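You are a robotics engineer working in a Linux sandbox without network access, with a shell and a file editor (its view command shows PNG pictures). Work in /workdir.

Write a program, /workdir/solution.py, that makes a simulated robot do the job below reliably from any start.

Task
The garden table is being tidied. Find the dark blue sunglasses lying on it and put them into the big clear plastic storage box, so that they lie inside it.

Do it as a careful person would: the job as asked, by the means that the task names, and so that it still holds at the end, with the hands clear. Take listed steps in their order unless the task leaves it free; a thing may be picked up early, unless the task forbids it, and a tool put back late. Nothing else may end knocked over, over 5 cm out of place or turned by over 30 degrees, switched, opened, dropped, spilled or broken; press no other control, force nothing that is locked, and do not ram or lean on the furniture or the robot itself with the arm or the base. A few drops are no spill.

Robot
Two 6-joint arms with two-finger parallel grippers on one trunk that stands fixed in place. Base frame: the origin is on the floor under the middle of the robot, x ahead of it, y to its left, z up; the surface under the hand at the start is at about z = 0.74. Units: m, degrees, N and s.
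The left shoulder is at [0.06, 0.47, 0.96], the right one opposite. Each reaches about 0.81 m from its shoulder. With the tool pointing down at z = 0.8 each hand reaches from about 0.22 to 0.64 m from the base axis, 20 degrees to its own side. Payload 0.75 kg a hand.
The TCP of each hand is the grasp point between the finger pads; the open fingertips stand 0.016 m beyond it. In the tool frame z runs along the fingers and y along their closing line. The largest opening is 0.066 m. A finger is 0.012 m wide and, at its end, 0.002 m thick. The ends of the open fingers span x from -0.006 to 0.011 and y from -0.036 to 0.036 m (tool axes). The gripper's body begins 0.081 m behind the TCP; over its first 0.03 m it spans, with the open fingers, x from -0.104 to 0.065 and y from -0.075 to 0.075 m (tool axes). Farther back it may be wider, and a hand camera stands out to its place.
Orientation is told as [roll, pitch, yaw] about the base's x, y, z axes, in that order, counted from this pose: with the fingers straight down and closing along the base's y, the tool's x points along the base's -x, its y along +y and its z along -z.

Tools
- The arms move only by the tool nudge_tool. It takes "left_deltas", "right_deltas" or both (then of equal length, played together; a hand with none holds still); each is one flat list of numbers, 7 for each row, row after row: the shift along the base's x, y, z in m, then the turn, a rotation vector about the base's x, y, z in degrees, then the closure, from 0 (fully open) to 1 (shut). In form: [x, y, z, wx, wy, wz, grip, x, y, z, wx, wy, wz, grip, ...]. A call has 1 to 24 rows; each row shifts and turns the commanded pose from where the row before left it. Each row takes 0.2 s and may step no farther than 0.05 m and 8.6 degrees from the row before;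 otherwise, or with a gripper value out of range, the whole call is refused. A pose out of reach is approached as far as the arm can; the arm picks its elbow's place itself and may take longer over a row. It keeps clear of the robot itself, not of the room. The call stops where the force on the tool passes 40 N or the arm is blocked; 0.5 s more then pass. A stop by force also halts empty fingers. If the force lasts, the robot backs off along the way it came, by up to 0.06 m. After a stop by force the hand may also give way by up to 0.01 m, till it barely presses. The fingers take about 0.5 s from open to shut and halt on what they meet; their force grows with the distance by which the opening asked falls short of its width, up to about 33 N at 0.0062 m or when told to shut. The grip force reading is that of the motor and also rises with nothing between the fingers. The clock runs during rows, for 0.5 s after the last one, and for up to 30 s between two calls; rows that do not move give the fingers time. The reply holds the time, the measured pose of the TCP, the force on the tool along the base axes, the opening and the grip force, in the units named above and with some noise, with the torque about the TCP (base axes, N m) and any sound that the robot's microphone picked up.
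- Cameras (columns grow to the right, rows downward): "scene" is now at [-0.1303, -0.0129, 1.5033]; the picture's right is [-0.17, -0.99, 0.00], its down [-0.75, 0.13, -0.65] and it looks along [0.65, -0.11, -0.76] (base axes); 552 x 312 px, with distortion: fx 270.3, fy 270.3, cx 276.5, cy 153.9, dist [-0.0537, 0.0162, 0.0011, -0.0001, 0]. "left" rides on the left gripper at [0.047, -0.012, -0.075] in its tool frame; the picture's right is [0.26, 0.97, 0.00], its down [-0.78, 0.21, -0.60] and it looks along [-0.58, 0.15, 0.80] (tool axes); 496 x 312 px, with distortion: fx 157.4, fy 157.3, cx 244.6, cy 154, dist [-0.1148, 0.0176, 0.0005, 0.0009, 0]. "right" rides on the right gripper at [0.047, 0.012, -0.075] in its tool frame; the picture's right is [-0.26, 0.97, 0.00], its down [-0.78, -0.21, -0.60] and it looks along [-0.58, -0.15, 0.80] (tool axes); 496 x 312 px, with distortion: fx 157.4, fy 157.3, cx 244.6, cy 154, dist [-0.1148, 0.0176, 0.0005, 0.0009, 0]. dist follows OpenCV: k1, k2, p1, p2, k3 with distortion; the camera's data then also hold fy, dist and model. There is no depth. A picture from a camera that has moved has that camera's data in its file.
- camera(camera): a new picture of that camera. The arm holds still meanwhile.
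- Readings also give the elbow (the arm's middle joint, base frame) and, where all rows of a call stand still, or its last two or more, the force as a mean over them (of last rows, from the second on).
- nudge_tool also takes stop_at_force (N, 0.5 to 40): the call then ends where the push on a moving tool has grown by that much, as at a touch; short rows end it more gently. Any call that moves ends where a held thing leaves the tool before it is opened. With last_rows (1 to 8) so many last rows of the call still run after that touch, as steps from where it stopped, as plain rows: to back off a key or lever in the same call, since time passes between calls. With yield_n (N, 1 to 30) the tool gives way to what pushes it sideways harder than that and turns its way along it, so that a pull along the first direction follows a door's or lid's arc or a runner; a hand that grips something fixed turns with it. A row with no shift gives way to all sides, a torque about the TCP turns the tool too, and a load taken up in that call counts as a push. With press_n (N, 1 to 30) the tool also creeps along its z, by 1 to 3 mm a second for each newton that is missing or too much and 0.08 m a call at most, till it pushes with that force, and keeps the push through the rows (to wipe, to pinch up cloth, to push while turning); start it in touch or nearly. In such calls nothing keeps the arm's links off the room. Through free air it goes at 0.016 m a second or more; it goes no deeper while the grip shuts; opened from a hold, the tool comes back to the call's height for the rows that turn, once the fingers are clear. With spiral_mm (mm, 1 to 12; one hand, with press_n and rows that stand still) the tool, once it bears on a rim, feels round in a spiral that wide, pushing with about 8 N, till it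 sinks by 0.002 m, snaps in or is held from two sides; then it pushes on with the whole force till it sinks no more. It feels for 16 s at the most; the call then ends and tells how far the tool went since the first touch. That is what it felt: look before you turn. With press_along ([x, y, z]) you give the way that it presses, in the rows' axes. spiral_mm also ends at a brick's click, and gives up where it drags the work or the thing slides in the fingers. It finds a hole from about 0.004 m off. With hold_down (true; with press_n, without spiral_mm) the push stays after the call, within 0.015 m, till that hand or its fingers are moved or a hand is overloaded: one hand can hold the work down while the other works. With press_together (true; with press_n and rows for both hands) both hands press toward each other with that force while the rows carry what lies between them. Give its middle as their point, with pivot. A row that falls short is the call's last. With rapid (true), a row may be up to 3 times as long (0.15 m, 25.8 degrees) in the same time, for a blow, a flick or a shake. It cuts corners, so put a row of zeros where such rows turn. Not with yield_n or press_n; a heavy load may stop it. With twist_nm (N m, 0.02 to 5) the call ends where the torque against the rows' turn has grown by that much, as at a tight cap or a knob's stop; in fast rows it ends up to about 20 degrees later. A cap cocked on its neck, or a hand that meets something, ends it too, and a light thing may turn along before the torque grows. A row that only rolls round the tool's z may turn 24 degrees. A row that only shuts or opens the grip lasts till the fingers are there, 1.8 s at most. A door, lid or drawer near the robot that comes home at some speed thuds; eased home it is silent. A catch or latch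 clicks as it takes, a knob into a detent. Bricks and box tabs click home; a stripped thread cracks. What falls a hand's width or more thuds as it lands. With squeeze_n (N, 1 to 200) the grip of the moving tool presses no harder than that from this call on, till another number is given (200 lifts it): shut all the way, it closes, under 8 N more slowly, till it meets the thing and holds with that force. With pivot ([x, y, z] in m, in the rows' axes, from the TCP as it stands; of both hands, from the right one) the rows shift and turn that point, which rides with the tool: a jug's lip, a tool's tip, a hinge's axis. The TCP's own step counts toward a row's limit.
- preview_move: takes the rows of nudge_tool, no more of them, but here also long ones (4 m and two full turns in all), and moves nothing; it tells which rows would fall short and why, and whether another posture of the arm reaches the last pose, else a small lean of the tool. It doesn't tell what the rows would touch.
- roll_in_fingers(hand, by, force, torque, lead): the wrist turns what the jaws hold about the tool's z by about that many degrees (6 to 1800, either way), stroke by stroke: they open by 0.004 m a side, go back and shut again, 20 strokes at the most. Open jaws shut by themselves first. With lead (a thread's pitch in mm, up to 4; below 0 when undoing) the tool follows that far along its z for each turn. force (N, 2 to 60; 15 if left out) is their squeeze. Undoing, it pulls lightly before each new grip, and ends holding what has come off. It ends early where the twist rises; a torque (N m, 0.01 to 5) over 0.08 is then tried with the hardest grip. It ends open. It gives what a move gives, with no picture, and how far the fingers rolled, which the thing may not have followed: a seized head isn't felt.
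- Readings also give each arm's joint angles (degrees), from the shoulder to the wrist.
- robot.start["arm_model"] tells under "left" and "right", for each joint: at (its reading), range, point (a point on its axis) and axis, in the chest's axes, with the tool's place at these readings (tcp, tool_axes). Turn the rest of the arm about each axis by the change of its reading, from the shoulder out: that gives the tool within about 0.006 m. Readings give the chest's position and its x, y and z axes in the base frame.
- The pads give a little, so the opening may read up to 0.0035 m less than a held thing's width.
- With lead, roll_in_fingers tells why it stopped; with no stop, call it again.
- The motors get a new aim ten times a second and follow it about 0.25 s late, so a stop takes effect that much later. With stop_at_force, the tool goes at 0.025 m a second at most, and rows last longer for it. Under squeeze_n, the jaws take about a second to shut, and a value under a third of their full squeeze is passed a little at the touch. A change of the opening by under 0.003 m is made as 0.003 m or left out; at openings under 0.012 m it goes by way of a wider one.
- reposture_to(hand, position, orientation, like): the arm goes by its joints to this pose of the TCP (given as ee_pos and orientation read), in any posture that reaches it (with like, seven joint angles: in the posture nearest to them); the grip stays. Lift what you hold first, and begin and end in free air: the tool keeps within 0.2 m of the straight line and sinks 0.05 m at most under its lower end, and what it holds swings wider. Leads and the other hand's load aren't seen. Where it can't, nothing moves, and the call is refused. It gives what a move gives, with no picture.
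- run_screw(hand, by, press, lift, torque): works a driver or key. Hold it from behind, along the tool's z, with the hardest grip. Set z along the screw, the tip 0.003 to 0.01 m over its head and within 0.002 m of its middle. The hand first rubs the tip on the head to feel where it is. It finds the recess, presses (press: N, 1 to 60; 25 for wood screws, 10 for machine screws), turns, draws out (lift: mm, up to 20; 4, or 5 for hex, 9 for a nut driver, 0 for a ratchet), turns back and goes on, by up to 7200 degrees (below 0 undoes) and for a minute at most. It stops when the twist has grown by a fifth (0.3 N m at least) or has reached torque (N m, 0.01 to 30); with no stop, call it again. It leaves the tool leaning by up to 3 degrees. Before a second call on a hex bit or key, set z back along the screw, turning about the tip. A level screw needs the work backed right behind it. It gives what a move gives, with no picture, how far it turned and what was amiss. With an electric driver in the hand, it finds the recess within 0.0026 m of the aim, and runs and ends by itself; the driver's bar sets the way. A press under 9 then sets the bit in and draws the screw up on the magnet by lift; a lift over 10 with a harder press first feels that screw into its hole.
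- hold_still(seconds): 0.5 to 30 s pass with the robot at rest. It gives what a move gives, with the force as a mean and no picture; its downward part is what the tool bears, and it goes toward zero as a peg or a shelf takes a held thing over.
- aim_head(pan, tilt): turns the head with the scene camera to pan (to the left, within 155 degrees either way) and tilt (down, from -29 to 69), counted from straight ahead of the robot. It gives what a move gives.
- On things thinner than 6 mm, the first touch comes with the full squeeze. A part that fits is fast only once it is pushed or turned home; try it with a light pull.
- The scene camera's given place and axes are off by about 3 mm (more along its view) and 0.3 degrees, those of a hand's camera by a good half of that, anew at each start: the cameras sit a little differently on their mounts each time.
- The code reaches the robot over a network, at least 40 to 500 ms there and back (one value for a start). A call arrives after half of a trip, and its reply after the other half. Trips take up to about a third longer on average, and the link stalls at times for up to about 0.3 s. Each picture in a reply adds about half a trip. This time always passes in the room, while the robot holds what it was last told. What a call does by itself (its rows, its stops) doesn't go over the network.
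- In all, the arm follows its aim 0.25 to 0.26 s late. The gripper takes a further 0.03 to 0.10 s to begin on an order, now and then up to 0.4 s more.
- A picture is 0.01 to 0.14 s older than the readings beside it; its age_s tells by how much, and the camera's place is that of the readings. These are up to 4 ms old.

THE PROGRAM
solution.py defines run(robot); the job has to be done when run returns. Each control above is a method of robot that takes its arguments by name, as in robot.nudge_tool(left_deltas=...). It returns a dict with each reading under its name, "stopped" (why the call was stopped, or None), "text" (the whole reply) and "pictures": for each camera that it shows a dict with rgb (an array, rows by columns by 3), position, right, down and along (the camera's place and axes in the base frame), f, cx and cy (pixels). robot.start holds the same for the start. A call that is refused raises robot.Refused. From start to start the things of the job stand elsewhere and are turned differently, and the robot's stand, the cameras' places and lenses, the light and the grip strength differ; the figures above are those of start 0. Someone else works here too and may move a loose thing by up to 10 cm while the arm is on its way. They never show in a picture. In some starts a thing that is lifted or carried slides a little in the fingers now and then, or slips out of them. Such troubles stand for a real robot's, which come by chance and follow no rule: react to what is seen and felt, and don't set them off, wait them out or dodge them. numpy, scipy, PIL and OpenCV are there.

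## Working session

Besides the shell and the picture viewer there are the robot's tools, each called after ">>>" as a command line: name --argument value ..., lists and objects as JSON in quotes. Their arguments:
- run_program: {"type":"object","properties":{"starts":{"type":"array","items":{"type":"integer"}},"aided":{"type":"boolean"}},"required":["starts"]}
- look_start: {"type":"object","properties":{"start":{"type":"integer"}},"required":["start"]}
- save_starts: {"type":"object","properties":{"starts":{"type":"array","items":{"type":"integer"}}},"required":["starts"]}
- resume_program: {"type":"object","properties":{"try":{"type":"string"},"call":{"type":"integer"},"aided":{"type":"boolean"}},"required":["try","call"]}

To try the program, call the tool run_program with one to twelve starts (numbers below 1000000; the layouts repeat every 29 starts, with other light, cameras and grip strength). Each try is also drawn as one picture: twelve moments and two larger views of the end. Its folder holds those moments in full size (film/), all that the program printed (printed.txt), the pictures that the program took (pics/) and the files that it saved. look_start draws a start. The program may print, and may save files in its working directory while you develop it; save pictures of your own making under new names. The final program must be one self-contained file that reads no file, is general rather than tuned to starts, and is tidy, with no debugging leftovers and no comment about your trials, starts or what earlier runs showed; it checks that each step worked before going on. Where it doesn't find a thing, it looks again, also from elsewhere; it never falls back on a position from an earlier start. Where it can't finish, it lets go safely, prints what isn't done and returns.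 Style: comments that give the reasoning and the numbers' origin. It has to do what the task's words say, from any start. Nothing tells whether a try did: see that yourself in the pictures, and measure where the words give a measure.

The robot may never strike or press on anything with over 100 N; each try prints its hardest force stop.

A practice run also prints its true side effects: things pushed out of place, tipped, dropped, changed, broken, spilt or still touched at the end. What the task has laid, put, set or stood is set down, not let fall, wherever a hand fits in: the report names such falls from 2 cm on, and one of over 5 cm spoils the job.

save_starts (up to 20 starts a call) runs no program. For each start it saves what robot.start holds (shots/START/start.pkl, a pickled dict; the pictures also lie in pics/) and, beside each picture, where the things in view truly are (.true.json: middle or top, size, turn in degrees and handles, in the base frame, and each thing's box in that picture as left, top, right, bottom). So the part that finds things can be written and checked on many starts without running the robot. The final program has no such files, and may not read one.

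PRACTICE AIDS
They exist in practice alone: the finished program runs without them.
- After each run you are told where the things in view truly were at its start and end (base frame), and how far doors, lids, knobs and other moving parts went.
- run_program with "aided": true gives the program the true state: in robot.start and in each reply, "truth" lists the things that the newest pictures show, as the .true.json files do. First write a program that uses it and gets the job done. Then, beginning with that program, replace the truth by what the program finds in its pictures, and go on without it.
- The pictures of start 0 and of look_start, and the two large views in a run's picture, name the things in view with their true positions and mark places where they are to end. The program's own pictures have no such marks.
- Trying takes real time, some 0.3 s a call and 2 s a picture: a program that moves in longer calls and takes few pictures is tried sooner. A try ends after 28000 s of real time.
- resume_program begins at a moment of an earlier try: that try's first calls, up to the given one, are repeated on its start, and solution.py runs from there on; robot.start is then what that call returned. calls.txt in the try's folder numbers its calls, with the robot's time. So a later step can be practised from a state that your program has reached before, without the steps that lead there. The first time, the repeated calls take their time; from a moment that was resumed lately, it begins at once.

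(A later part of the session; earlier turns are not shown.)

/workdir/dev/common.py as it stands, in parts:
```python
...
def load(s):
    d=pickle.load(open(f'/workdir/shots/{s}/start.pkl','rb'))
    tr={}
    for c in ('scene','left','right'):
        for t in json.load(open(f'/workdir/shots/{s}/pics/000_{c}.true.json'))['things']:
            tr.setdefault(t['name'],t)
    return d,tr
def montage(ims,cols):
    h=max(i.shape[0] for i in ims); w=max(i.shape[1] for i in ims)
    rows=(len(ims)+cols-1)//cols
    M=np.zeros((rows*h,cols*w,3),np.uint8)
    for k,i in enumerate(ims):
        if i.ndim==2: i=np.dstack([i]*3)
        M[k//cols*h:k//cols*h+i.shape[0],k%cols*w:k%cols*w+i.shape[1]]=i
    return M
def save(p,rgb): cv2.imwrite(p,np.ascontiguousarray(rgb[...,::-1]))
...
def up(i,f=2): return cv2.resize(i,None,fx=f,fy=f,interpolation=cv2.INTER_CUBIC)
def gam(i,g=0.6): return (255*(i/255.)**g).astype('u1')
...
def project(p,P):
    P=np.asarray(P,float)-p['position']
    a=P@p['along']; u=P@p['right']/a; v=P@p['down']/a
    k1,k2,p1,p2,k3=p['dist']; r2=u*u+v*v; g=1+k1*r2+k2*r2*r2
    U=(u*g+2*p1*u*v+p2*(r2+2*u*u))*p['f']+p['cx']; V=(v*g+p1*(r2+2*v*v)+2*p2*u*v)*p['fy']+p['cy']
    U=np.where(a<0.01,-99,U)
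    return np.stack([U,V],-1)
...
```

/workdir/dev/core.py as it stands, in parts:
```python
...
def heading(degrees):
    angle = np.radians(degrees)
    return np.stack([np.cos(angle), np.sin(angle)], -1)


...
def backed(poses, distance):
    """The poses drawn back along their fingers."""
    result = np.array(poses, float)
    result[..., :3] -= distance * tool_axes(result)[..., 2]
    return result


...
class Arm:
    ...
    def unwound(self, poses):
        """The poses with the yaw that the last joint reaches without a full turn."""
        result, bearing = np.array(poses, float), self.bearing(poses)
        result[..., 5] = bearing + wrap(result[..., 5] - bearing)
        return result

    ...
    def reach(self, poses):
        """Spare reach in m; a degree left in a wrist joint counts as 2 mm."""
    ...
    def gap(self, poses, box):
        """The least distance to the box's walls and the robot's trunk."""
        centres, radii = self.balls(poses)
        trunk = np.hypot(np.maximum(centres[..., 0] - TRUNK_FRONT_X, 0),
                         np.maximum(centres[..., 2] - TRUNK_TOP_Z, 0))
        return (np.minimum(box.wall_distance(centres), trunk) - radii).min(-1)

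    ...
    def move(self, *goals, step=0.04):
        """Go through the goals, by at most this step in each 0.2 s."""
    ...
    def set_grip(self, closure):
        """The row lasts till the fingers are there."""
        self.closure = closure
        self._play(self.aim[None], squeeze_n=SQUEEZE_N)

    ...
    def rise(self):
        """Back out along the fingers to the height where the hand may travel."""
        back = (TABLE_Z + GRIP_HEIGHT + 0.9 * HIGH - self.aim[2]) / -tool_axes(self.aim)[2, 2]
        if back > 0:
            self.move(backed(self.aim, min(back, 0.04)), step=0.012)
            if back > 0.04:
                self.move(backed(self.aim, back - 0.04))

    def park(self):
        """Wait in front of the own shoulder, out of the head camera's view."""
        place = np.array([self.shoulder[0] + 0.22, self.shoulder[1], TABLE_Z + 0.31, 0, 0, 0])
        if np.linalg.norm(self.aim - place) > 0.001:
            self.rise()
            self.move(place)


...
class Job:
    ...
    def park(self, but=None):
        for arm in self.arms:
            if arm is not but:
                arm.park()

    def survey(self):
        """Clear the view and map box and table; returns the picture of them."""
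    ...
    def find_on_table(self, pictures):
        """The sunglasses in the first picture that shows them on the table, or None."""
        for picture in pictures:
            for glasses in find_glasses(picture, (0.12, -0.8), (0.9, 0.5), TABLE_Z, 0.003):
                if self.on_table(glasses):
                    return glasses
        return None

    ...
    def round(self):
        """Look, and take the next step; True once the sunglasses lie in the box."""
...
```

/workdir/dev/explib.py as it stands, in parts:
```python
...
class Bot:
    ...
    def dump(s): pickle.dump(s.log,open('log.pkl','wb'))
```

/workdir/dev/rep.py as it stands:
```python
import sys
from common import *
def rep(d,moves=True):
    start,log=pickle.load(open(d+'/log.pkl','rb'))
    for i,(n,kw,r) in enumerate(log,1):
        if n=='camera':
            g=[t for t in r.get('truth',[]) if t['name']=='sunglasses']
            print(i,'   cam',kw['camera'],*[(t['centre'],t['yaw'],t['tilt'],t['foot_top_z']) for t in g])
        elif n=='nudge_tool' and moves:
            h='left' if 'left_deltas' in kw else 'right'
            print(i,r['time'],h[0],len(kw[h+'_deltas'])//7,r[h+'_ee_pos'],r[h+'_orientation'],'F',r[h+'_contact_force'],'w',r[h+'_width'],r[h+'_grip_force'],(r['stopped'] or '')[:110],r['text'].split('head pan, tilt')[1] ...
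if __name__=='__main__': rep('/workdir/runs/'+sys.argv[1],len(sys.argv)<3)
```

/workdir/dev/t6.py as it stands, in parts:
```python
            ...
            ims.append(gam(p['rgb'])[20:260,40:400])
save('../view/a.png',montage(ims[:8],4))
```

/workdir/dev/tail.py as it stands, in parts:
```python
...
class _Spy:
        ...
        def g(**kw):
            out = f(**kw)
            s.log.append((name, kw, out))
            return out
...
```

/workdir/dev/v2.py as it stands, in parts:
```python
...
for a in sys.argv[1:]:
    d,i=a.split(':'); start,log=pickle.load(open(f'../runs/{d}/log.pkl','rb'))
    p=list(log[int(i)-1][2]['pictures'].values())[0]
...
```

```bash
cd /workdir/dev && python rep.py 009_start30 | sed -n 10,128p | cut -c1-175 | grep -v '^[0-9]* [0-9.]* r 1 .*7\.[0-9]  \[' | sed 's/stopped in row/STOP/; s/(right hand): the//' | awk 'NR<75'
```

```text
11    cam right ([0.425, -0.126, 0.76], 151.0, 1, [0.739, 0.78])
12 23.4 r 3 [0.4242, -0.1141, 0.7674] [1.4, -0.8, 148.6] F [2.2, 2.0, 5.2] w 0.0661 0.0  []
13 26.3 r 1 [0.4238, -0.1144, 0.7656] [1.5, -0.8, 148.6] F [6.6, 5.6, 6.6] w 0.0384 8.7  []
14    cam right ([0.425, -0.127, 0.76], 150.0, 2, [0.738, 0.781])
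15 28.6 r 4 [0.4169, -0.1211, 0.7969] [4.2, -1.4, 148.7] F [-0.8, -1.6, -8.1] w 0.0221 0.1  []
16 34.3 r 24 [0.3681, -0.0798, 0.8083] [-0.9, 1.0, -0.1] F [12.2, 13.3, -5.8] w 0.0 0.9  []
17 36.7 r 8 [0.3506, -0.0687, 0.8098] [-1.7, -1.2, -49.6] F [5.5, 6.1, -7.2] w 0.0 1.7  []
18 37.8 r 1 [0.3507, -0.0688, 0.8098] [-1.6, -1.5, -50.0] F [5.8, 7.5, -7.6] w 0.0 1.1  []
19 39.3 r 1 [0.3502, -0.0684, 0.8098] [-1.7, -1.3, -50.1] F [5.5, 8.3, -8.1] w 0.0658 0.0  []
20 40.9 r 4 [0.3498, -0.0686, 0.8457] [-2.1, -1.4, -50.1] F [-0.9, -1.4, -8.0] w 0.0658 0.1  []
21 42.4 r 3 [0.3524, -0.0647, 0.963] [-2.0, -1.4, -50.3] F [-0.8, -1.0, -8.4] w 0.0658 0.1  []
22 45.5 r 11 [0.2809, -0.4691, 1.0558] [0.9, 0.4, 0.3] F [12.8, 0.2, 4.7] w 0.0658 0.1  []
23    cam scene ([0.411, -0.145, 0.76], 149.0, 1, [0.739, 0.78])
24 52.7 r 23 [0.4147, -0.1438, 0.9167] [1.3, -0.7, 146.8] F [2.6, 2.9, 5.3] w 0.0658 0.2  []
25 54.3 r 4 [0.4153, -0.1412, 0.8788] [1.3, -0.7, 146.9] F [3.7, 2.4, 5.7] w 0.0658 0.2  []
26    cam right ([0.411, -0.145, 0.76], 149.0, 1, [0.739, 0.78])
27 57.2 r 7 [0.4168, -0.1343, 0.8181] [1.2, -0.6, 147.2] F [4.0, 2.9, 5.6] w 0.0658 0.2  []
28    cam right ([0.411, -0.145, 0.76], 149.0, 1, [0.739, 0.78])
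29 59.5 r 4 [0.4123, -0.1339, 0.7878] [1.3, -0.6, 147.2] F [3.8, 3.3, 5.4] w 0.0658 0.0  []
30    cam right ([0.411, -0.145, 0.76], 149.0, 1, [0.739, 0.78])
31 61.4 r 2 [0.4106, -0.134, 0.768] [1.3, -0.6, 147.2] F [3.8, 2.4, 4.6] w 0.0658 0.2  []
32 64.3 r 1 [0.4094, -0.1355, 0.7646] [1.8, -0.7, 147.2] F [1.0, 1.0, 5.6] w 0.0395 9.0  []
33    cam right ([0.41, -0.146, 0.76], 148.0, 2, [0.739, 0.78])
34 67.1 r 4 [0.4049, -0.1388, 0.7888] [3.7, -1.3, 147.2] F [8.4, 8.1, 0.7] w 0.016 0.1 STOP 4  held thing left the tool; the commanded pose is now t
35 68.2 r 1 [0.4041, -0.1397, 0.7891] [4.1, -1.4, 147.2] F [-1.2, -0.5, 0.7] w 0.0064 9.6  []
36 69.9 r 4 [0.4015, -0.142, 0.8115] [5.8, -1.8, 147.1] F [-0.8, -1.2, -9.2] w 0.0064 9.4  []
37 71.6 r 4 [0.4071, -0.1361, 0.9627] [5.7, -1.8, 147.2] F [-0.1, 0.3, -8.2] w 0.0064 9.8  []
38 72.7 r 1 [0.4082, -0.135, 0.9871] [5.5, -1.8, 147.3] F [-2.4, -2.2, -9.6] w 0.0064 9.4  []
39 76.3 r 14 [0.408, -0.1358, 0.8105] [2.9, -1.1, 147.1] F [3.7, 3.3, 5.6] w 0.0064 9.4  []
40 78.0 r 4 [0.4097, -0.1342, 0.7822] [2.5, -1.0, 147.1] F [-8.3, -7.4, 14.7] w 0.0067 10.1  []
41 79.2 r 1 [0.4097, -0.1344, 0.7781] [2.6, -1.0, 147.1] F [-10.8, -10.3, 13.4] w 0.0067 10.8  []
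42 80.2 r 1 [0.4095, -0.1344, 0.7726] [2.7, -1.0, 147.1] F [-10.4, -9.8, 11.3] w 0.0059 8.3  []
43 81.3 r 1 [0.4095, -0.1343, 0.7709] [2.7, -1.0, 147.1] F [-10.9, -10.1, 13.5] w 0.0056 9.6  []
44 82.3 r 1 [0.4095, -0.1345, 0.7687] [2.8, -1.0, 147.1] F [-8.5, -9.6, 14.8] w 0.0059 10.1  []
45 83.5 r 1 [0.4097, -0.1344, 0.7654] [2.8, -1.0, 147.1] F [-9.0, -8.8, 14.3] w 0.0059 9.9  []
46 84.6 r 1 [0.4096, -0.1346, 0.7625] [2.8, -1.0, 147.1] F [-10.0, -9.1, 13.9] w 0.0059 9.3  []
47 85.7 r 1 [0.4095, -0.1347, 0.7594] [2.8, -1.0, 147.1] F [-9.4, -9.1, 14.0] w 0.0059 9.8  []
48 86.8 r 1 [0.4095, -0.135, 0.756] [2.9, -1.0, 147.1] F [-11.8, -11.4, 14.0] w 0.0059 9.9  []
49 87.9 r 1 [0.4096, -0.1348, 0.7544] [2.9, -1.0, 147.1] F [-12.8, -11.7, 17.4] w 0.0056 8.9  []
50 89.0 r 1 [0.4099, -0.1346, 0.7544] [2.8, -1.0, 147.1] F [-10.8, -8.9, 20.0] w 0.0053 8.1  []
51 90.1 r 1 [0.4099, -0.1345, 0.7543] [2.8, -1.0, 147.1] F [-11.2, -10.8, 20.2] w 0.0053 8.0  []
52 91.7 r 4 [0.403, -0.1409, 0.7609] [5.4, -1.7, 147.1] F [5.6, 6.6, -9.1] w 0.0053 9.0  []
53 93.8 r 6 [0.4098, -0.1348, 0.9633] [5.8, -1.8, 147.2] F [-1.9, -0.7, -8.4] w 0.0053 8.2  []
54 94.8 r 1 [0.4083, -0.1364, 0.9855] [5.9, -1.8, 147.2] F [-0.6, -0.9, -8.8] w 0.0053 9.0  []
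55 98.5 r 14 [0.408, -0.1372, 0.8087] [3.0, -1.1, 147.0] F [3.5, 2.4, 4.7] w 0.0053 8.5  []
56 100.2 r 4 [0.4079, -0.1376, 0.7728] [3.9, -1.3, 147.0] F [-12.0, -11.8, 4.7] w 0.0053 8.1  []
57 101.3 r 1 [0.4079, -0.1376, 0.77] [3.8, -1.3, 147.0] F [-12.1, -10.0, 4.8] w 0.0053 9.1  []
58 102.4 r 1 [0.4086, -0.1367, 0.7687] [3.6, -1.2, 147.0] F [-6.7, -7.2, 4.4] w 0.0053 8.4  []
59 103.4 r 1 [0.4089, -0.1364, 0.7669] [3.5, -1.2, 147.0] F [-4.8, -5.4, 4.5] w 0.0053 8.1  []
60 104.5 r 1 [0.4088, -0.1363, 0.763] [3.5, -1.2, 147.0] F [-5.2, -5.4, 4.4] w 0.0053 8.7  []
61 105.6 r 1 [0.4088, -0.1368, 0.7599] [3.6, -1.2, 147.0] F [-6.0, -5.7, 4.6] w 0.0053 8.3  []
62 106.7 r 1 [0.408, -0.1363, 0.7561] [3.6, -1.2, 147.1] F [-7.5, -9.3, 4.6] w 0.0053 8.8  []
63 107.8 r 1 [0.4083, -0.1362, 0.7544] [3.5, -1.2, 147.1] F [-9.4, -8.3, 8.2] w 0.0053 8.2  []
64 108.9 r 1 [0.4084, -0.1361, 0.7543] [3.5, -1.2, 147.1] F [-11.2, -10.3, 10.9] w 0.0053 8.1  []
65    cam right ([0.4, -0.16, 0.762], 149.0, 5, [0.74, 0.784])
67 111.8 r 1 [0.4067, -0.141, 0.7571] [4.9, -1.2, 146.8] F [-1.3, -2.2, 1.1] w 0.0468 0.0 STOP 1  force on the tool passed its limit at 45 N (the re
68 113.1 r 1 [0.4059, -0.1427, 0.7583] [5.4, -1.3, 146.7] F [-2.2, -3.4, 6.7] w 0.0647 0.1  ['stops so far: 1, the hardest at 45 N']
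69 114.8 r 4 [0.4027, -0.1453, 0.7803] [6.6, -1.6, 146.7] F [-1.3, -2.0, -8.8] w 0.0658 0.1  ['stops so far: 1, the hardest at 45 N']
70 116.8 r 5 [0.4115, -0.1362, 0.9712] [6.6, -1.6, 146.7] F [0.0, -1.4, -7.4] w 0.0658 0.0  ['stops so far: 1, the hardest at 45 N']
71 121.6 r 20 [0.2805, -0.4748, 1.0645] [3.6, -0.2, -0.1] F [11.9, -0.5, 5.8] w 0.0658 0.1  ['stops so far: 1, the hardest at 45 N']
72    cam scene ([0.389, -0.179, 0.76], 150.0, 1, [0.739, 0.78])
73 129.1 r 23 [0.3878, -0.1794, 0.9255] [3.6, -1.3, 148.8] F [2.2, 1.4, 5.4] w 0.0658 0.0  ['stops so far: 1, the hardest at 45 N']
74 131.0 r 5 [0.3897, -0.1758, 0.878] [3.6, -1.3, 149.0] F [3.6, 1.8, 6.6] w 0.0658 0.0  ['stops so far: 1, the hardest at 45 N']
75    cam right ([0.389, -0.179, 0.76], 150.0, 1, [0.739, 0.78])
76 133.9 r 7 [0.3927, -0.1695, 0.8168] [3.6, -0.9, 146.4] F [3.7, 1.8, 5.9] w 0.0658 0.0  ['stops so far: 1, the hardest at 45 N']
77    cam right ([0.389, -0.179, 0.76], 150.0, 1, [0.739, 0.78])
78 136.0 r 3 [0.3912, -0.1679, 0.7874] [3.8, -0.9, 146.6] F [3.8, 3.2, 6.0] w 0.0658 0.0  ['stops so far: 1, the hardest at 45 N']
79    cam right ([0.389, -0.179, 0.76], 150.0, 1, [0.739, 0.78])
80 137.9 r 2 [0.3885, -0.1666, 0.7676] [3.7, -0.9, 147.0] F [3.1, 2.2, 6.0] w 0.0658 0.0  ['stops so far: 1, the hardest at 45 N']
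81 140.8 r 1 [0.3855, -0.1686, 0.7645] [4.2, -1.2, 146.8] F [-2.4, -3.8, 6.1] w 0.0378 8.2  ['stops so far: 1, the hardest at 45 N']
82    cam right ([0.388, -0.181, 0.76], 150.0, 2, [0.739, 0.781])
83 144.0 r 4 [0.3815, -0.1725, 0.792] [6.3, -1.6, 147.0] F [6.3, 6.4, -0.9] w 0.0106 0.0 STOP 4  held thing left the tool; the commanded pose is now
84 145.1 r 1 [0.3816, -0.1721, 0.7924] [6.2, -1.6, 146.9] F [1.4, 2.1, -0.1] w 0.0 9.9  ['stops so far: 1, the hardest at 45 N']
85 146.5 r 1 [0.3807, -0.1734, 0.7923] [6.6, -1.5, 146.9] F [-0.7, -0.9, 0.6] w 0.0661 0.1  ['stops so far: 1, the hardest at 45 N']
```

View /workdir/runs/009_start30/film.png

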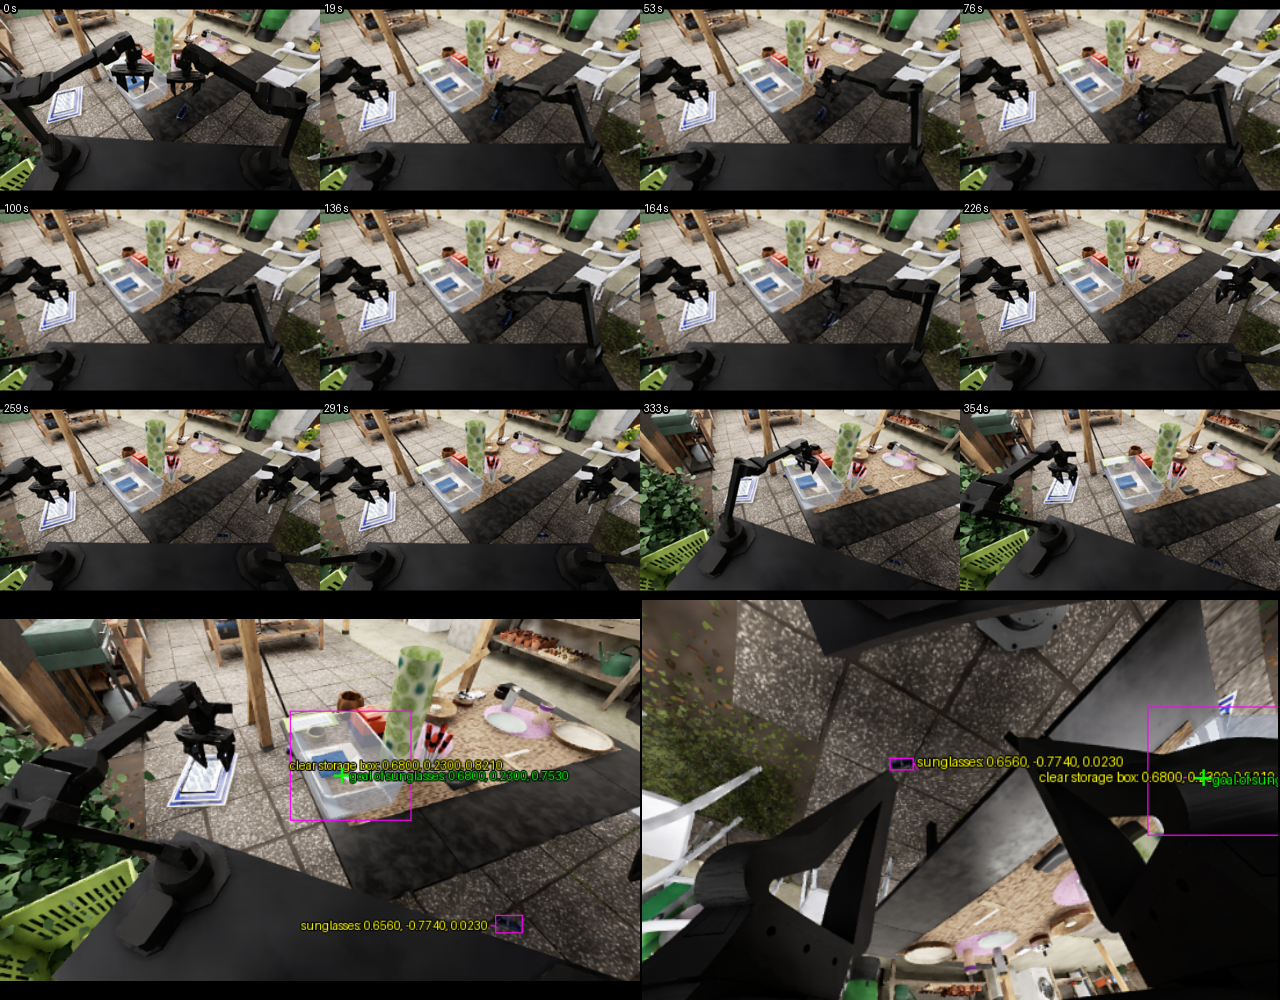

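```bash
cd /workdir/dev && cat > v3.py <<'EOF'
from common import *
import sys
ims=[]
for d in sys.argv[1:]:
    start,log=pickle.load(open(f'../runs/{d}/log.pkl','rb'))
    for i,(n,kw,r) in enumerate(log):
        if n=='nudge_tool' and 'squeeze_n' in kw and i+1<len(log) and log[i+1][0]=='camera':
            h='left' if 'left_deltas' in kw else 'right'
            if kw[h+'_deltas'][-1]<1: continue
            c=log[i+1][2]; p=c['pictures'][h]; g=[t for t in c['truth'] if t['name']=='sunglasses'][0]
            im=up(gam(p['rgb'])[0:240,150:350],1.6); cv2.putText(im,f"{d[9:]}:{i+1} {h[0]} w{r[h+'_width']} t{g['tilt']}",(3,16),0,0.5,(255,255,0),1); ims.append(im)
            print(d,i+1,h,r[h+'_ee_pos'],r[h+'_orientation'],r[h+'_width'],r[h+'_grip_force'],g['centre'],g['yaw'],g['tilt'],g['foot_top_z'])
save('../view/a.png',montage(ims,6))
EOF
python v3.py 009_start30 009_start35 009_start66 009_start38 009_start40 009_start34; python rep.py 009_start30 | sed -n 125,150p | cut -c1-150 | grep -v "r 1 .*F.*w 0.0[0-3].*  \[" | head -20
```

```text
009_start30 13 right [0.4238, -0.1144, 0.7656] [1.5, -0.8, 148.6] 0.0384 8.7 [0.425, -0.127, 0.76] 150.0 2 [0.738, 0.781]
009_start30 32 right [0.4094, -0.1355, 0.7646] [1.8, -0.7, 147.2] 0.0395 9.0 [0.41, -0.146, 0.76] 148.0 2 [0.739, 0.78]
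009_start30 81 right [0.3855, -0.1686, 0.7645] [4.2, -1.2, 146.8] 0.0378 8.2 [0.388, -0.181, 0.76] 150.0 2 [0.739, 0.781]
009_start30 98 right [0.3713, -0.1905, 0.7657] [5.5, -1.4, 145.7] 0.0302 9.2 [0.371, -0.207, 0.76] 149.0 2 [0.738, 0.781]
009_start35 14 right [0.5344, -0.1797, 0.7689] [2.0, 3.8, 155.6] 0.0333 9.1 [0.531, -0.188, 0.76] 159.0 2 [0.739, 0.781]
009_start35 41 right [0.5278, -0.1972, 0.7676] [3.3, 3.0, 153.5] 0.0343 8.6 [0.523, -0.205, 0.76] 157.0 1 [0.739, 0.78]
009_start35 70 left [0.3863, -0.0544, 0.7678] [-0.5, -14.0, -47.5] 0.0392 8.0 [0.381, -0.055, 0.76] -45.0 0 [0.74, 0.78]
009_start66 13 left [0.414, -0.0581, 0.773] [-9.9, -25.1, -0.6] 0.0065 19.5 [0.423, -0.043, 0.76] -3.0 2 [0.739, 0.781]
009_start38 13 right [0.3454, -0.252, 0.7678] [1.1, -0.4, 76.7] 0.0393 10.2 [0.342, -0.256, 0.76] 79.0 2 [0.739, 0.78]
009_start38 40 left [0.3039, -0.0638, 0.7678] [-1.4, -9.9, -85.4] 0.0044 10.6 [0.281, -0.068, 0.761] 93.0 3 [0.74, 0.783]
009_start40 21 left [0.3132, -0.0941, 0.7707] [-5.2, -24.9, -30.8] 0.0061 18.3 [0.321, -0.096, 0.76] -36.0 1 [0.739, 0.78]
009_start34 13 right [0.4722, -0.1947, 0.7679] [1.1, -9.6, 42.9] 0.0398 8.3 [0.468, -0.198, 0.76] 51.0 2 [0.739, 0.781]
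009_start34 40 left [0.3133, -0.0929, 0.7681] [-1.5, -19.5, -89.9] 0.0406 8.8 [0.306, -0.096, 0.76] 97.0 1 [0.739, 0.78]
126 230.6 l 13 [0.5546, 0.2155, 1.0027] [-1.0, -14.1, -21.3] F [-23.3, 12.5, -9.4] w 0.0661 0.0  ['stops so far: 1, the hardest at 45 N']
127    cam left ([0.656, -0.774, 0.023], -92.0, 90, [0.0, 0.047])
129    cam scene ([0.656, -0.774, 0.023], -92.0, 90, [0.0, 0.047])
131    cam scene ([0.656, -0.774, 0.023], -92.0, 90, [0.0, 0.047])
132 237.9 l 5 [0.3866, 0.1687, 1.0237] [0.5, 1.4, -0.2] F [16.6, -15.1, 3.6] w 0.0661 0.0  ['stops so far: 1, the hardest at 45 N']
133    cam left ([0.656, -0.774, 0.023], -92.0, 90, [0.0, 0.047])
134 242.0 l 13 [0.3818, 0.1723, 1.0266] [-2.5, 1.5, -89.3] F [-4.1, 4.7, -8.0] w 0.0661 0.0  ['stops so far: 1, the hardest at 45 N']
135    cam left ([0.656, -0.774, 0.023], -92.0, 90, [0.0, 0.047])
136 246.1 l 13 [0.2844, 0.472, 1.0511] [-0.8, 0.7, -0.4] F [14.2, -0.4, 5.0] w 0.0661 0.1  ['stops so far: 1, the hardest at 45 N']
137 248.6 r 8 [0.3716, -0.1861, 1.0432] [5.3, -0.4, -0.5] F [-12.4, -11.1, -8.7] w 0.0658 0.2  ['stops so far: 1, the hardest at 45 N']
138    cam right ([0.656, -0.774, 0.023], -92.0, 90, [0.0, 0.047])
139 252.6 r 13 [0.374, -0.1852, 1.0445] [6.3, -0.6, 88.9] F [-13.5, -12.2, -9.1] w 0.0658 0.0  ['stops so far: 1, the hardest at 45 N']
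140    cam right ([0.656, -0.774, 0.023], -92.0, 90, [0.0, 0.047])
141 256.7 r 13 [0.2789, -0.4826, 1.0608] [5.7, -0.3, 0.2] F [12.4, -0.8, 5.5] w 0.0658 0.0  ['stops so far: 1, the hardest at 45 N']
143    cam scene ([0.656, -0.774, 0.023], -92.0, 90, [0.0, 0.047])
144 262.9 l 13 [0.5569, 0.2173, 1.0032] [-0.9, -14.2, -21.6] F [-23.9, 12.7, -8.8] w 0.0661 0.2  ['stops so far: 1, the hardest at 45 N']
145    cam left ([0.656, -0.774, 0.023], -92.0, 90, [0.0, 0.047])
147    cam scene ([0.656, -0.774, 0.023], -92.0, 90, [0.0, 0.047])
149    cam scene ([0.656, -0.774, 0.023], -92.0, 90, [0.0, 0.047])
150 270.0 l 5 [0.3869, 0.1733, 1.0227] [0.5, 1.0, -0.1] F [17.3, -13.9, 4.7] w 0.0661 0.1  ['stops so far: 1, the hardest at 45 N']
```

View /workdir/view/a.png

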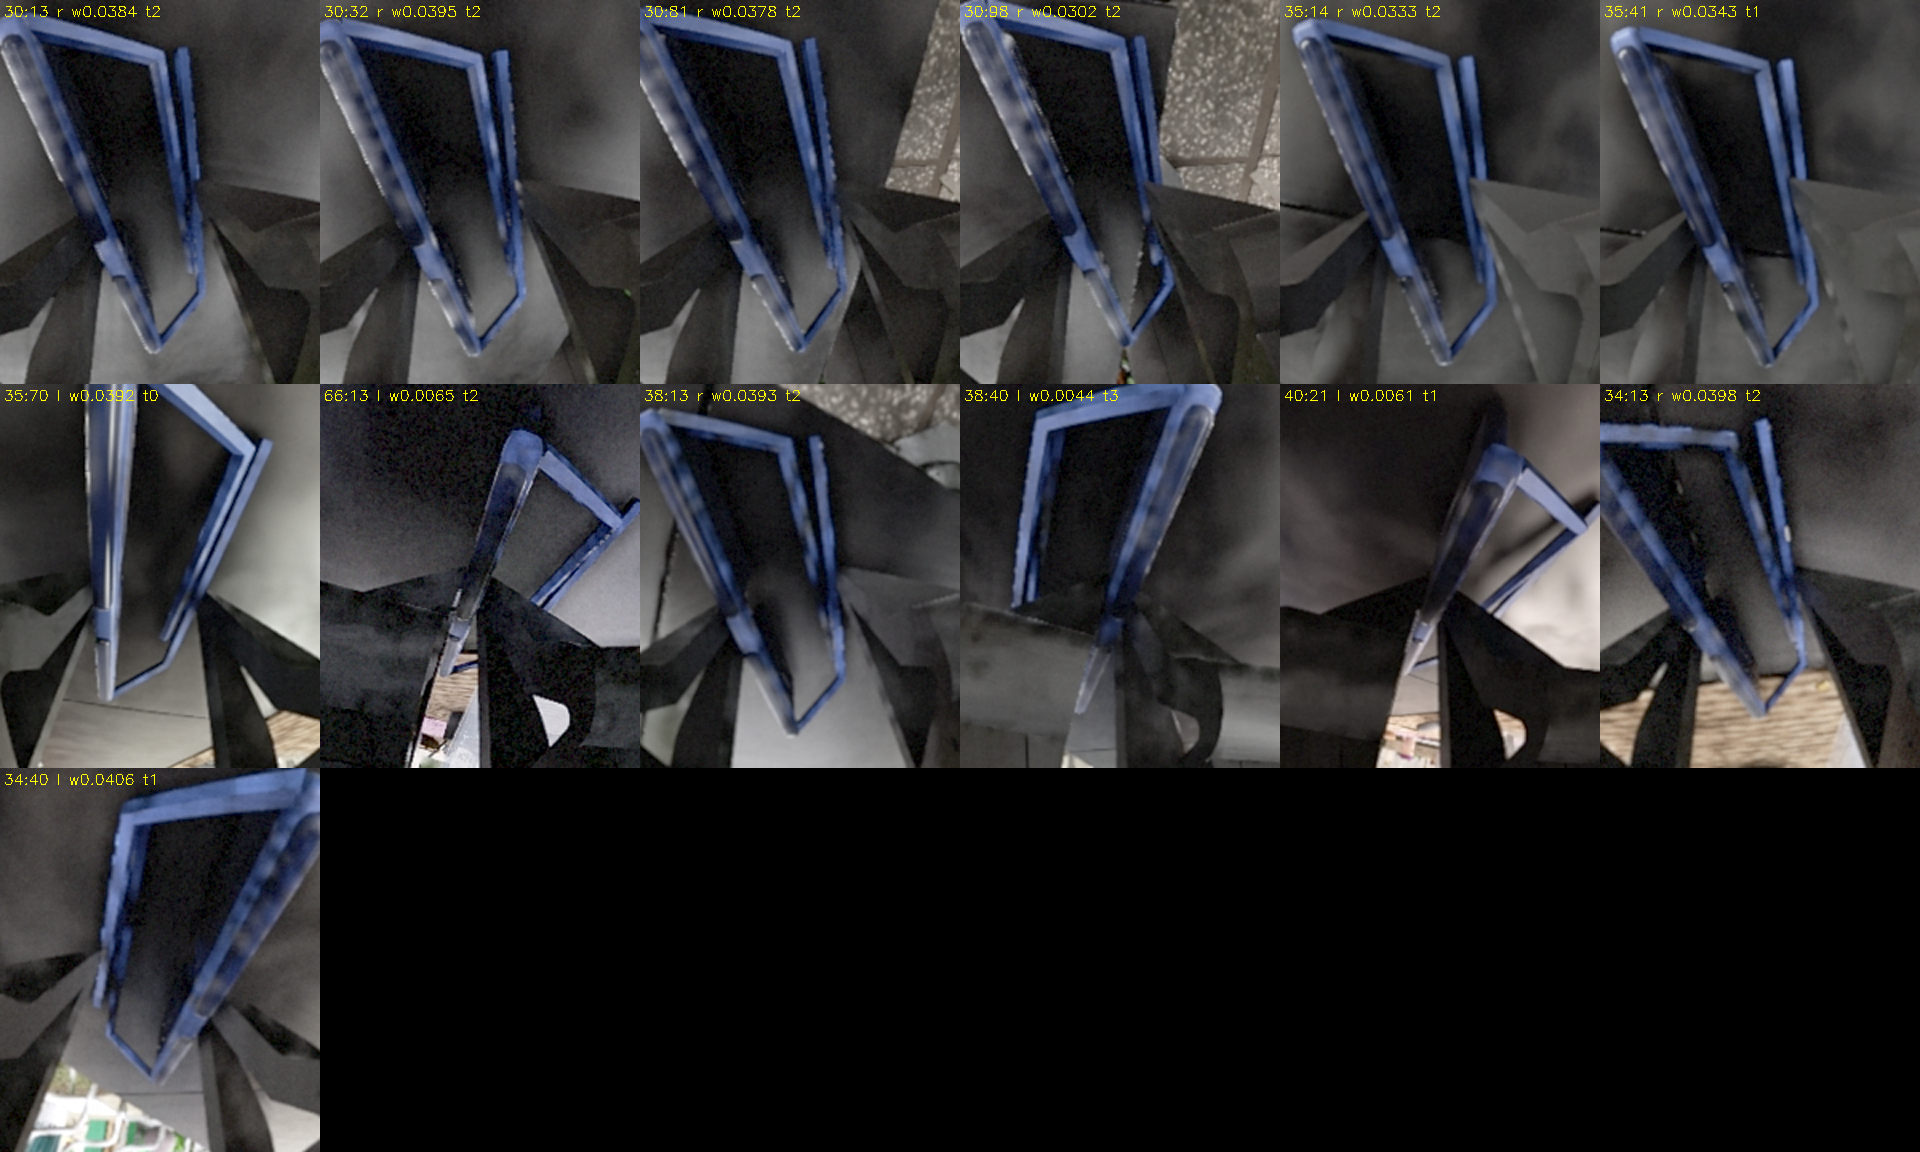

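```bash
cd /workdir/dev && python rep.py 009_start30 | awk '$1>=98 && $1<=125' | cut -c1-150 | sed "s/\['stops.*//"; cat > explore.py <<'EOF'


def run(robot):
    import pickle
    job = Job(robot)
    picture = job.survey()
    g = job.find_on_table([picture])
    arm = job.arms[1]
    out = []
    for dyaw, back in ((90, 0.045), (-90, 0.045), (90, 0.09), (-90, 0.09)):
        yaw = g.yaw + dyaw
        pose = arm.unwound(np.array([*(g.xy - (back) * heading(yaw)), 0.80, 0, -15, yaw]))
        if arm.reach(pose) < 0.01 or arm.gap(pose, job.box) < 0.02:
            print("skip", dyaw, arm.reach(pose)); continue
        arm.rise()
        arm.move(backed(pose, 0.2)); arm.move(pose, step=0.02)
        r = robot.camera(camera="right"); out.append(r)
    arm.park()
    pickle.dump(out, open("views.pkl", "wb"))
EOF
cd /workdir; cat dev/core.py dev/explore.py > solution.py
```

```text
98 174.7 r 1 [0.3713, -0.1905, 0.7657] [5.5, -1.4, 145.7] F [-0.6, -0.5, 3.8] w 0.0302 9.2  
99    cam right ([0.371, -0.207, 0.76], 149.0, 2, [0.738, 0.781])
100 177.0 r 4 [0.3632, -0.1974, 0.802] [8.1, -2.1, 145.8] F [-2.5, -1.6, -9.7] w 0.03 8.8  
101 182.7 r 24 [0.366, -0.1033, 0.8152] [3.8, -0.3, -0.9] F [5.9, 6.7, -0.4] w 0.0297 8.1  
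102 185.1 r 8 [0.3436, -0.0813, 0.8189] [3.9, -1.7, -50.1] F [-8.3, -12.7, -2.0] w 0.0297 7.9  
103 186.4 r 2 [0.3467, -0.0765, 0.8071] [5.0, -1.3, -50.2] F [1.7, 0.6, 5.7] w 0.0297 8.9  
104 188.1 r 4 [0.3517, -0.0667, 0.7723] [3.8, -1.6, -50.2] F [-10.6, -14.1, 4.6] w 0.0294 8.5  
105 189.2 r 1 [0.3522, -0.0656, 0.7707] [4.0, -1.6, -50.2] F [-7.9, -11.3, 4.7] w 0.0274 0.1  
106 190.4 r 1 [0.3535, -0.0639, 0.7696] [4.5, -1.6, -50.3] F [7.5, 9.2, -1.3] w 0.0081 0.1 stopped in row 1 (right hand): the held thing left the tool
107 192.0 r 1 [0.3531, -0.0642, 0.7698] [4.3, -1.6, -50.2] F [1.5, 0.9, 0.1] w 0.0045 9.4  
108 193.7 r 4 [0.3498, -0.0695, 0.793] [2.4, -2.3, -50.3] F [-1.1, -1.9, -10.0] w 0.0045 9.0  
109 195.5 r 5 [0.3557, -0.0615, 0.9635] [2.5, -2.3, -50.5] F [-0.6, -0.6, -8.7] w 0.0045 9.4  
110 201.2 r 24 [0.3673, -0.1844, 0.9968] [7.8, -0.9, 123.7] F [14.9, 15.1, 2.0] w 0.0045 8.7  
111 202.7 r 3 [0.3682, -0.1995, 1.0012] [7.8, -1.9, 145.5] F [15.1, 14.0, 2.7] w 0.0045 8.8  
112 206.4 r 14 [0.3664, -0.2027, 0.815] [5.8, -1.4, 145.7] F [3.3, 2.4, 5.1] w 0.0045 8.9  
113 208.1 r 4 [0.3703, -0.1964, 0.7744] [6.8, -1.6, 145.7] F [-10.6, -11.1, 3.9] w 0.0045 9.1  
114 209.2 r 1 [0.3704, -0.1962, 0.7711] [6.7, -1.6, 145.7] F [-11.4, -10.7, 4.7] w 0.0045 8.9  
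115 210.3 r 1 [0.3704, -0.1955, 0.7695] [6.6, -1.5, 145.5] F [-11.0, -9.8, 6.4] w 0.0045 8.8  
116 211.4 r 1 [0.3711, -0.1947, 0.7683] [6.3, -1.5, 145.5] F [-6.7, -6.1, 9.3] w 0.0045 9.0  
117 212.5 r 1 [0.3716, -0.1943, 0.7681] [6.2, -1.5, 145.5] F [-11.3, -10.9, 15.0] w 0.0045 9.3  
118    cam right ([0.364, -0.221, 0.764], 148.0, 12, [0.74, 0.789])
119 214.1 r 1 [0.3717, -0.1941, 0.7682] [6.2, -1.4, 145.5] F [-10.4, -11.2, 8.0] w 0.0048 9.2  
120 215.6 r 1 [0.3709, -0.1937, 0.7675] [6.3, -1.5, 145.7] F [-6.6, -6.3, 4.7] w 0.0658 0.0  
121 217.8 r 6 [0.3667, -0.1975, 0.8089] [8.5, -2.0, 145.8] F [-1.6, -1.7, -10.8] w 0.0658 0.1  ['heard: thud, thud\nstops so far: 1, the hardest at 45
122 219.6 r 4 [0.3681, -0.196, 0.8488] [8.5, -2.0, 145.9] F [-2.3, -0.8, -10.7] w 0.0658 0.1  
123 221.3 r 4 [0.3725, -0.1919, 0.9707] [8.5, -2.0, 145.9] F [0.0, 0.1, -9.4] w 0.0658 0.1  
124 226.2 r 20 [0.2773, -0.4821, 1.0601] [5.6, 0.0, 0.3] F [13.0, -0.3, 5.1] w 0.0658 0.0  
125    cam scene ([0.656, -0.774, 0.023], -92.0, 90, [0.0, 0.047])
```

>>> run_program --starts '[3]' --aided true

```text
start 3: the program crashed; ended at 36 s after 16 calls; force stops 0; side effects: none; picture: runs/010_start3/film.png
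truly, at the start (base frame, m): sunglasses middle [0.509, -0.425, 0.76], turned 155.0 degrees; clear storage box middle [0.609, 0.159, 0.821], turned 129.0 degrees; screwdriver middle [0.704, -0.158, 0.867], turned 135.0 degrees; screwdriver middle [0.714, -0.187, 0.867], turned 138.0 degrees; rechargeable table lamp middle [0.721, -0.038, 0.983], turned 135.0 degrees; screwdriver middle [0.736, -0.145, 0.867], turned 137.0 degrees; screwdriver middle [0.745, -0.175, 0.867], turned 134.0 degrees
truly, at the end (base frame, m): sunglasses middle [0.509, -0.425, 0.76], turned 155.0 degrees; clear storage box middle [0.609, 0.159, 0.821], turned 129.0 degrees; screwdriver middle [0.714, -0.187, 0.867], turned 138.0 degrees; screwdriver middle [0.704, -0.158, 0.867], turned 135.0 degrees; screwdriver middle [0.745, -0.175, 0.867], turned 134.0 degrees; screwdriver middle [0.736, -0.145, 0.867], turned 137.0 degrees; tall glass middle [0.725, -0.166, 0.821], turned 135.0 degrees; rechargeable table lamp middle [0.721, -0.038, 0.983], turned 135.0 degrees; black duster middle [0.756, -0.305, 0.751], its own corners [[0.827, -0.324, 0.747], [0.825, -0.316, 0.749], [0.825, -0.312, 0.75], [0.821, -0.322, 0.752]], 30% lying open; glass dish middle [0.929, -0.167, 0.783], turned 135.0 degrees; charcoal lump middle [0.929, -0.167, 0.777], turned 155.0 degrees
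Traceback (most recent call last):
  File "solution.py", line 836, in run
    arm.move(backed(pose, 0.2)); arm.move(pose, step=0.02)
    ~~~~~~~~^^^^^^^^^^^^^^^^^^^
  File "solution.py", line 426, in move
    self._play(np.vstack(path[1:]))
    ~~~~~~~~~~^^^^^^^^^^^^^^^^^^^^^
  File "solution.py", line 415, in _play
    raise Setback(f"a pose was out of the {self.side} arm's reach")
<run_path>.Setback: a pose was out of the right arm's reach
```

```bash
cd /workdir/dev && cat > explore.py <<'EOF'


def run(robot):
    import pickle
    job = Job(robot)
    picture = job.survey()
    g = job.find_on_table([picture])
    arm = job.arms[1]
    out = []
    for dyaw, back, pitch, z in ((90, 0.05, -15, .79), (90, 0.08, -30, .78), (-90, 0.05, -15, .79), (-90, 0.08, -30, .78), (0, 0, 0, .82), (90, -0.047, 10, .82), (-90, -0.047, 10, .82)):
        yaw = g.yaw + dyaw
        pose = arm.unwound(np.array([*(g.xy - (back) * heading(yaw)), z, 0, pitch, yaw]))
        if min(arm.reach(pose), arm.reach(backed(pose, 0.08))) < 0.015 or arm.gap(pose, job.box) < 0.02:
            print("skip", dyaw, back, arm.reach(pose)); continue
        try:
            top = pose.copy(); top[2] = 0.9
            now = arm.aim.copy(); now[2] = max(now[2], 0.9)
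            arm.move(now, top); arm.move(pose, step=0.02)
            r = robot.camera(camera="right"); out.append(r)
        except Setback as e:
            print(e)
    pickle.dump(out, open("views.pkl", "wb"))
EOF
cd /workdir; cat dev/core.py dev/explore.py > solution.py
```

```text
(no output)
```

>>> run_program --starts '[12]' --aided true

```text
start 12: the program ran to its end; ended at 47 s after 24 calls; force stops 0; side effects: none; picture: runs/011_start12/film.png
truly, at the start (base frame, m): sunglasses middle [0.519, -0.348, 0.76], turned 45.0 degrees; clear storage box middle [0.609, 0.159, 0.821], turned 129.0 degrees; screwdriver middle [0.704, -0.158, 0.867], turned 135.0 degrees; screwdriver middle [0.714, -0.187, 0.867], turned 138.0 degrees; rechargeable table lamp middle [0.721, -0.038, 0.983], turned 135.0 degrees; screwdriver middle [0.736, -0.145, 0.867], turned 137.0 degrees; screwdriver middle [0.745, -0.175, 0.867], turned 134.0 degrees
truly, at the end (base frame, m): sunglasses middle [0.56, -0.404, 0.76], turned 45.0 degrees; clear storage box middle [0.609, 0.159, 0.821], turned 129.0 degrees; black duster middle [0.756, -0.305, 0.751], its own corners [[0.827, -0.324, 0.747], [0.825, -0.316, 0.749], [0.825, -0.312, 0.75], [0.821, -0.322, 0.752]], 30% lying open; screwdriver middle [0.714, -0.187, 0.867], turned 138.0 degrees; tall glass middle [0.725, -0.166, 0.821], turned 135.0 degrees; screwdriver middle [0.704, -0.158, 0.867], turned 135.0 degrees; screwdriver middle [0.745, -0.175, 0.867], turned 134.0 degrees; screwdriver middle [0.736, -0.145, 0.867], turned 137.0 degrees; rechargeable table lamp middle [0.721, -0.038, 0.983], turned 135.0 degrees; glass dish middle [0.929, -0.167, 0.783], turned 135.0 degrees
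skip 90 0.08 0.037288571129661885
```

```bash
cd /workdir/dev && cat > v4.py <<'EOF'
from common import *
V=pickle.load(open('../runs/011_start12/views.pkl','rb')); ims=[]
for k,r in enumerate(V):
    p=r['pictures']['right']; g=[t for t in r['truth'] if t['name']=='sunglasses']
    print(k,np.round(p['position'],3),g and (g[0]['centre'],g[0]['yaw']))
    im=up(gam(p['rgb'])[0:200,100:400],2); cv2.putText(im,str(k),(3,16),0,0.6,(255,255,0),1); ims.append(im)
save('../view/a.png',montage(ims,3))
EOF
python v4.py
```

```text
0 [ 0.577 -0.44   0.857] ([0.56, -0.404, 0.76], 45.0)
1 [ 0.446 -0.242  0.856] ([0.56, -0.404, 0.76], 45.0)
2 [ 0.417 -0.21   0.827] ([0.56, -0.404, 0.76], 45.0)
3 [ 0.464 -0.363  0.902] ([0.56, -0.404, 0.76], 45.0)
4 [ 0.494 -0.34   0.909] ([0.56, -0.404, 0.76], 45.0)
5 [ 0.526 -0.342  0.909] ([0.56, -0.404, 0.76], 45.0)
```

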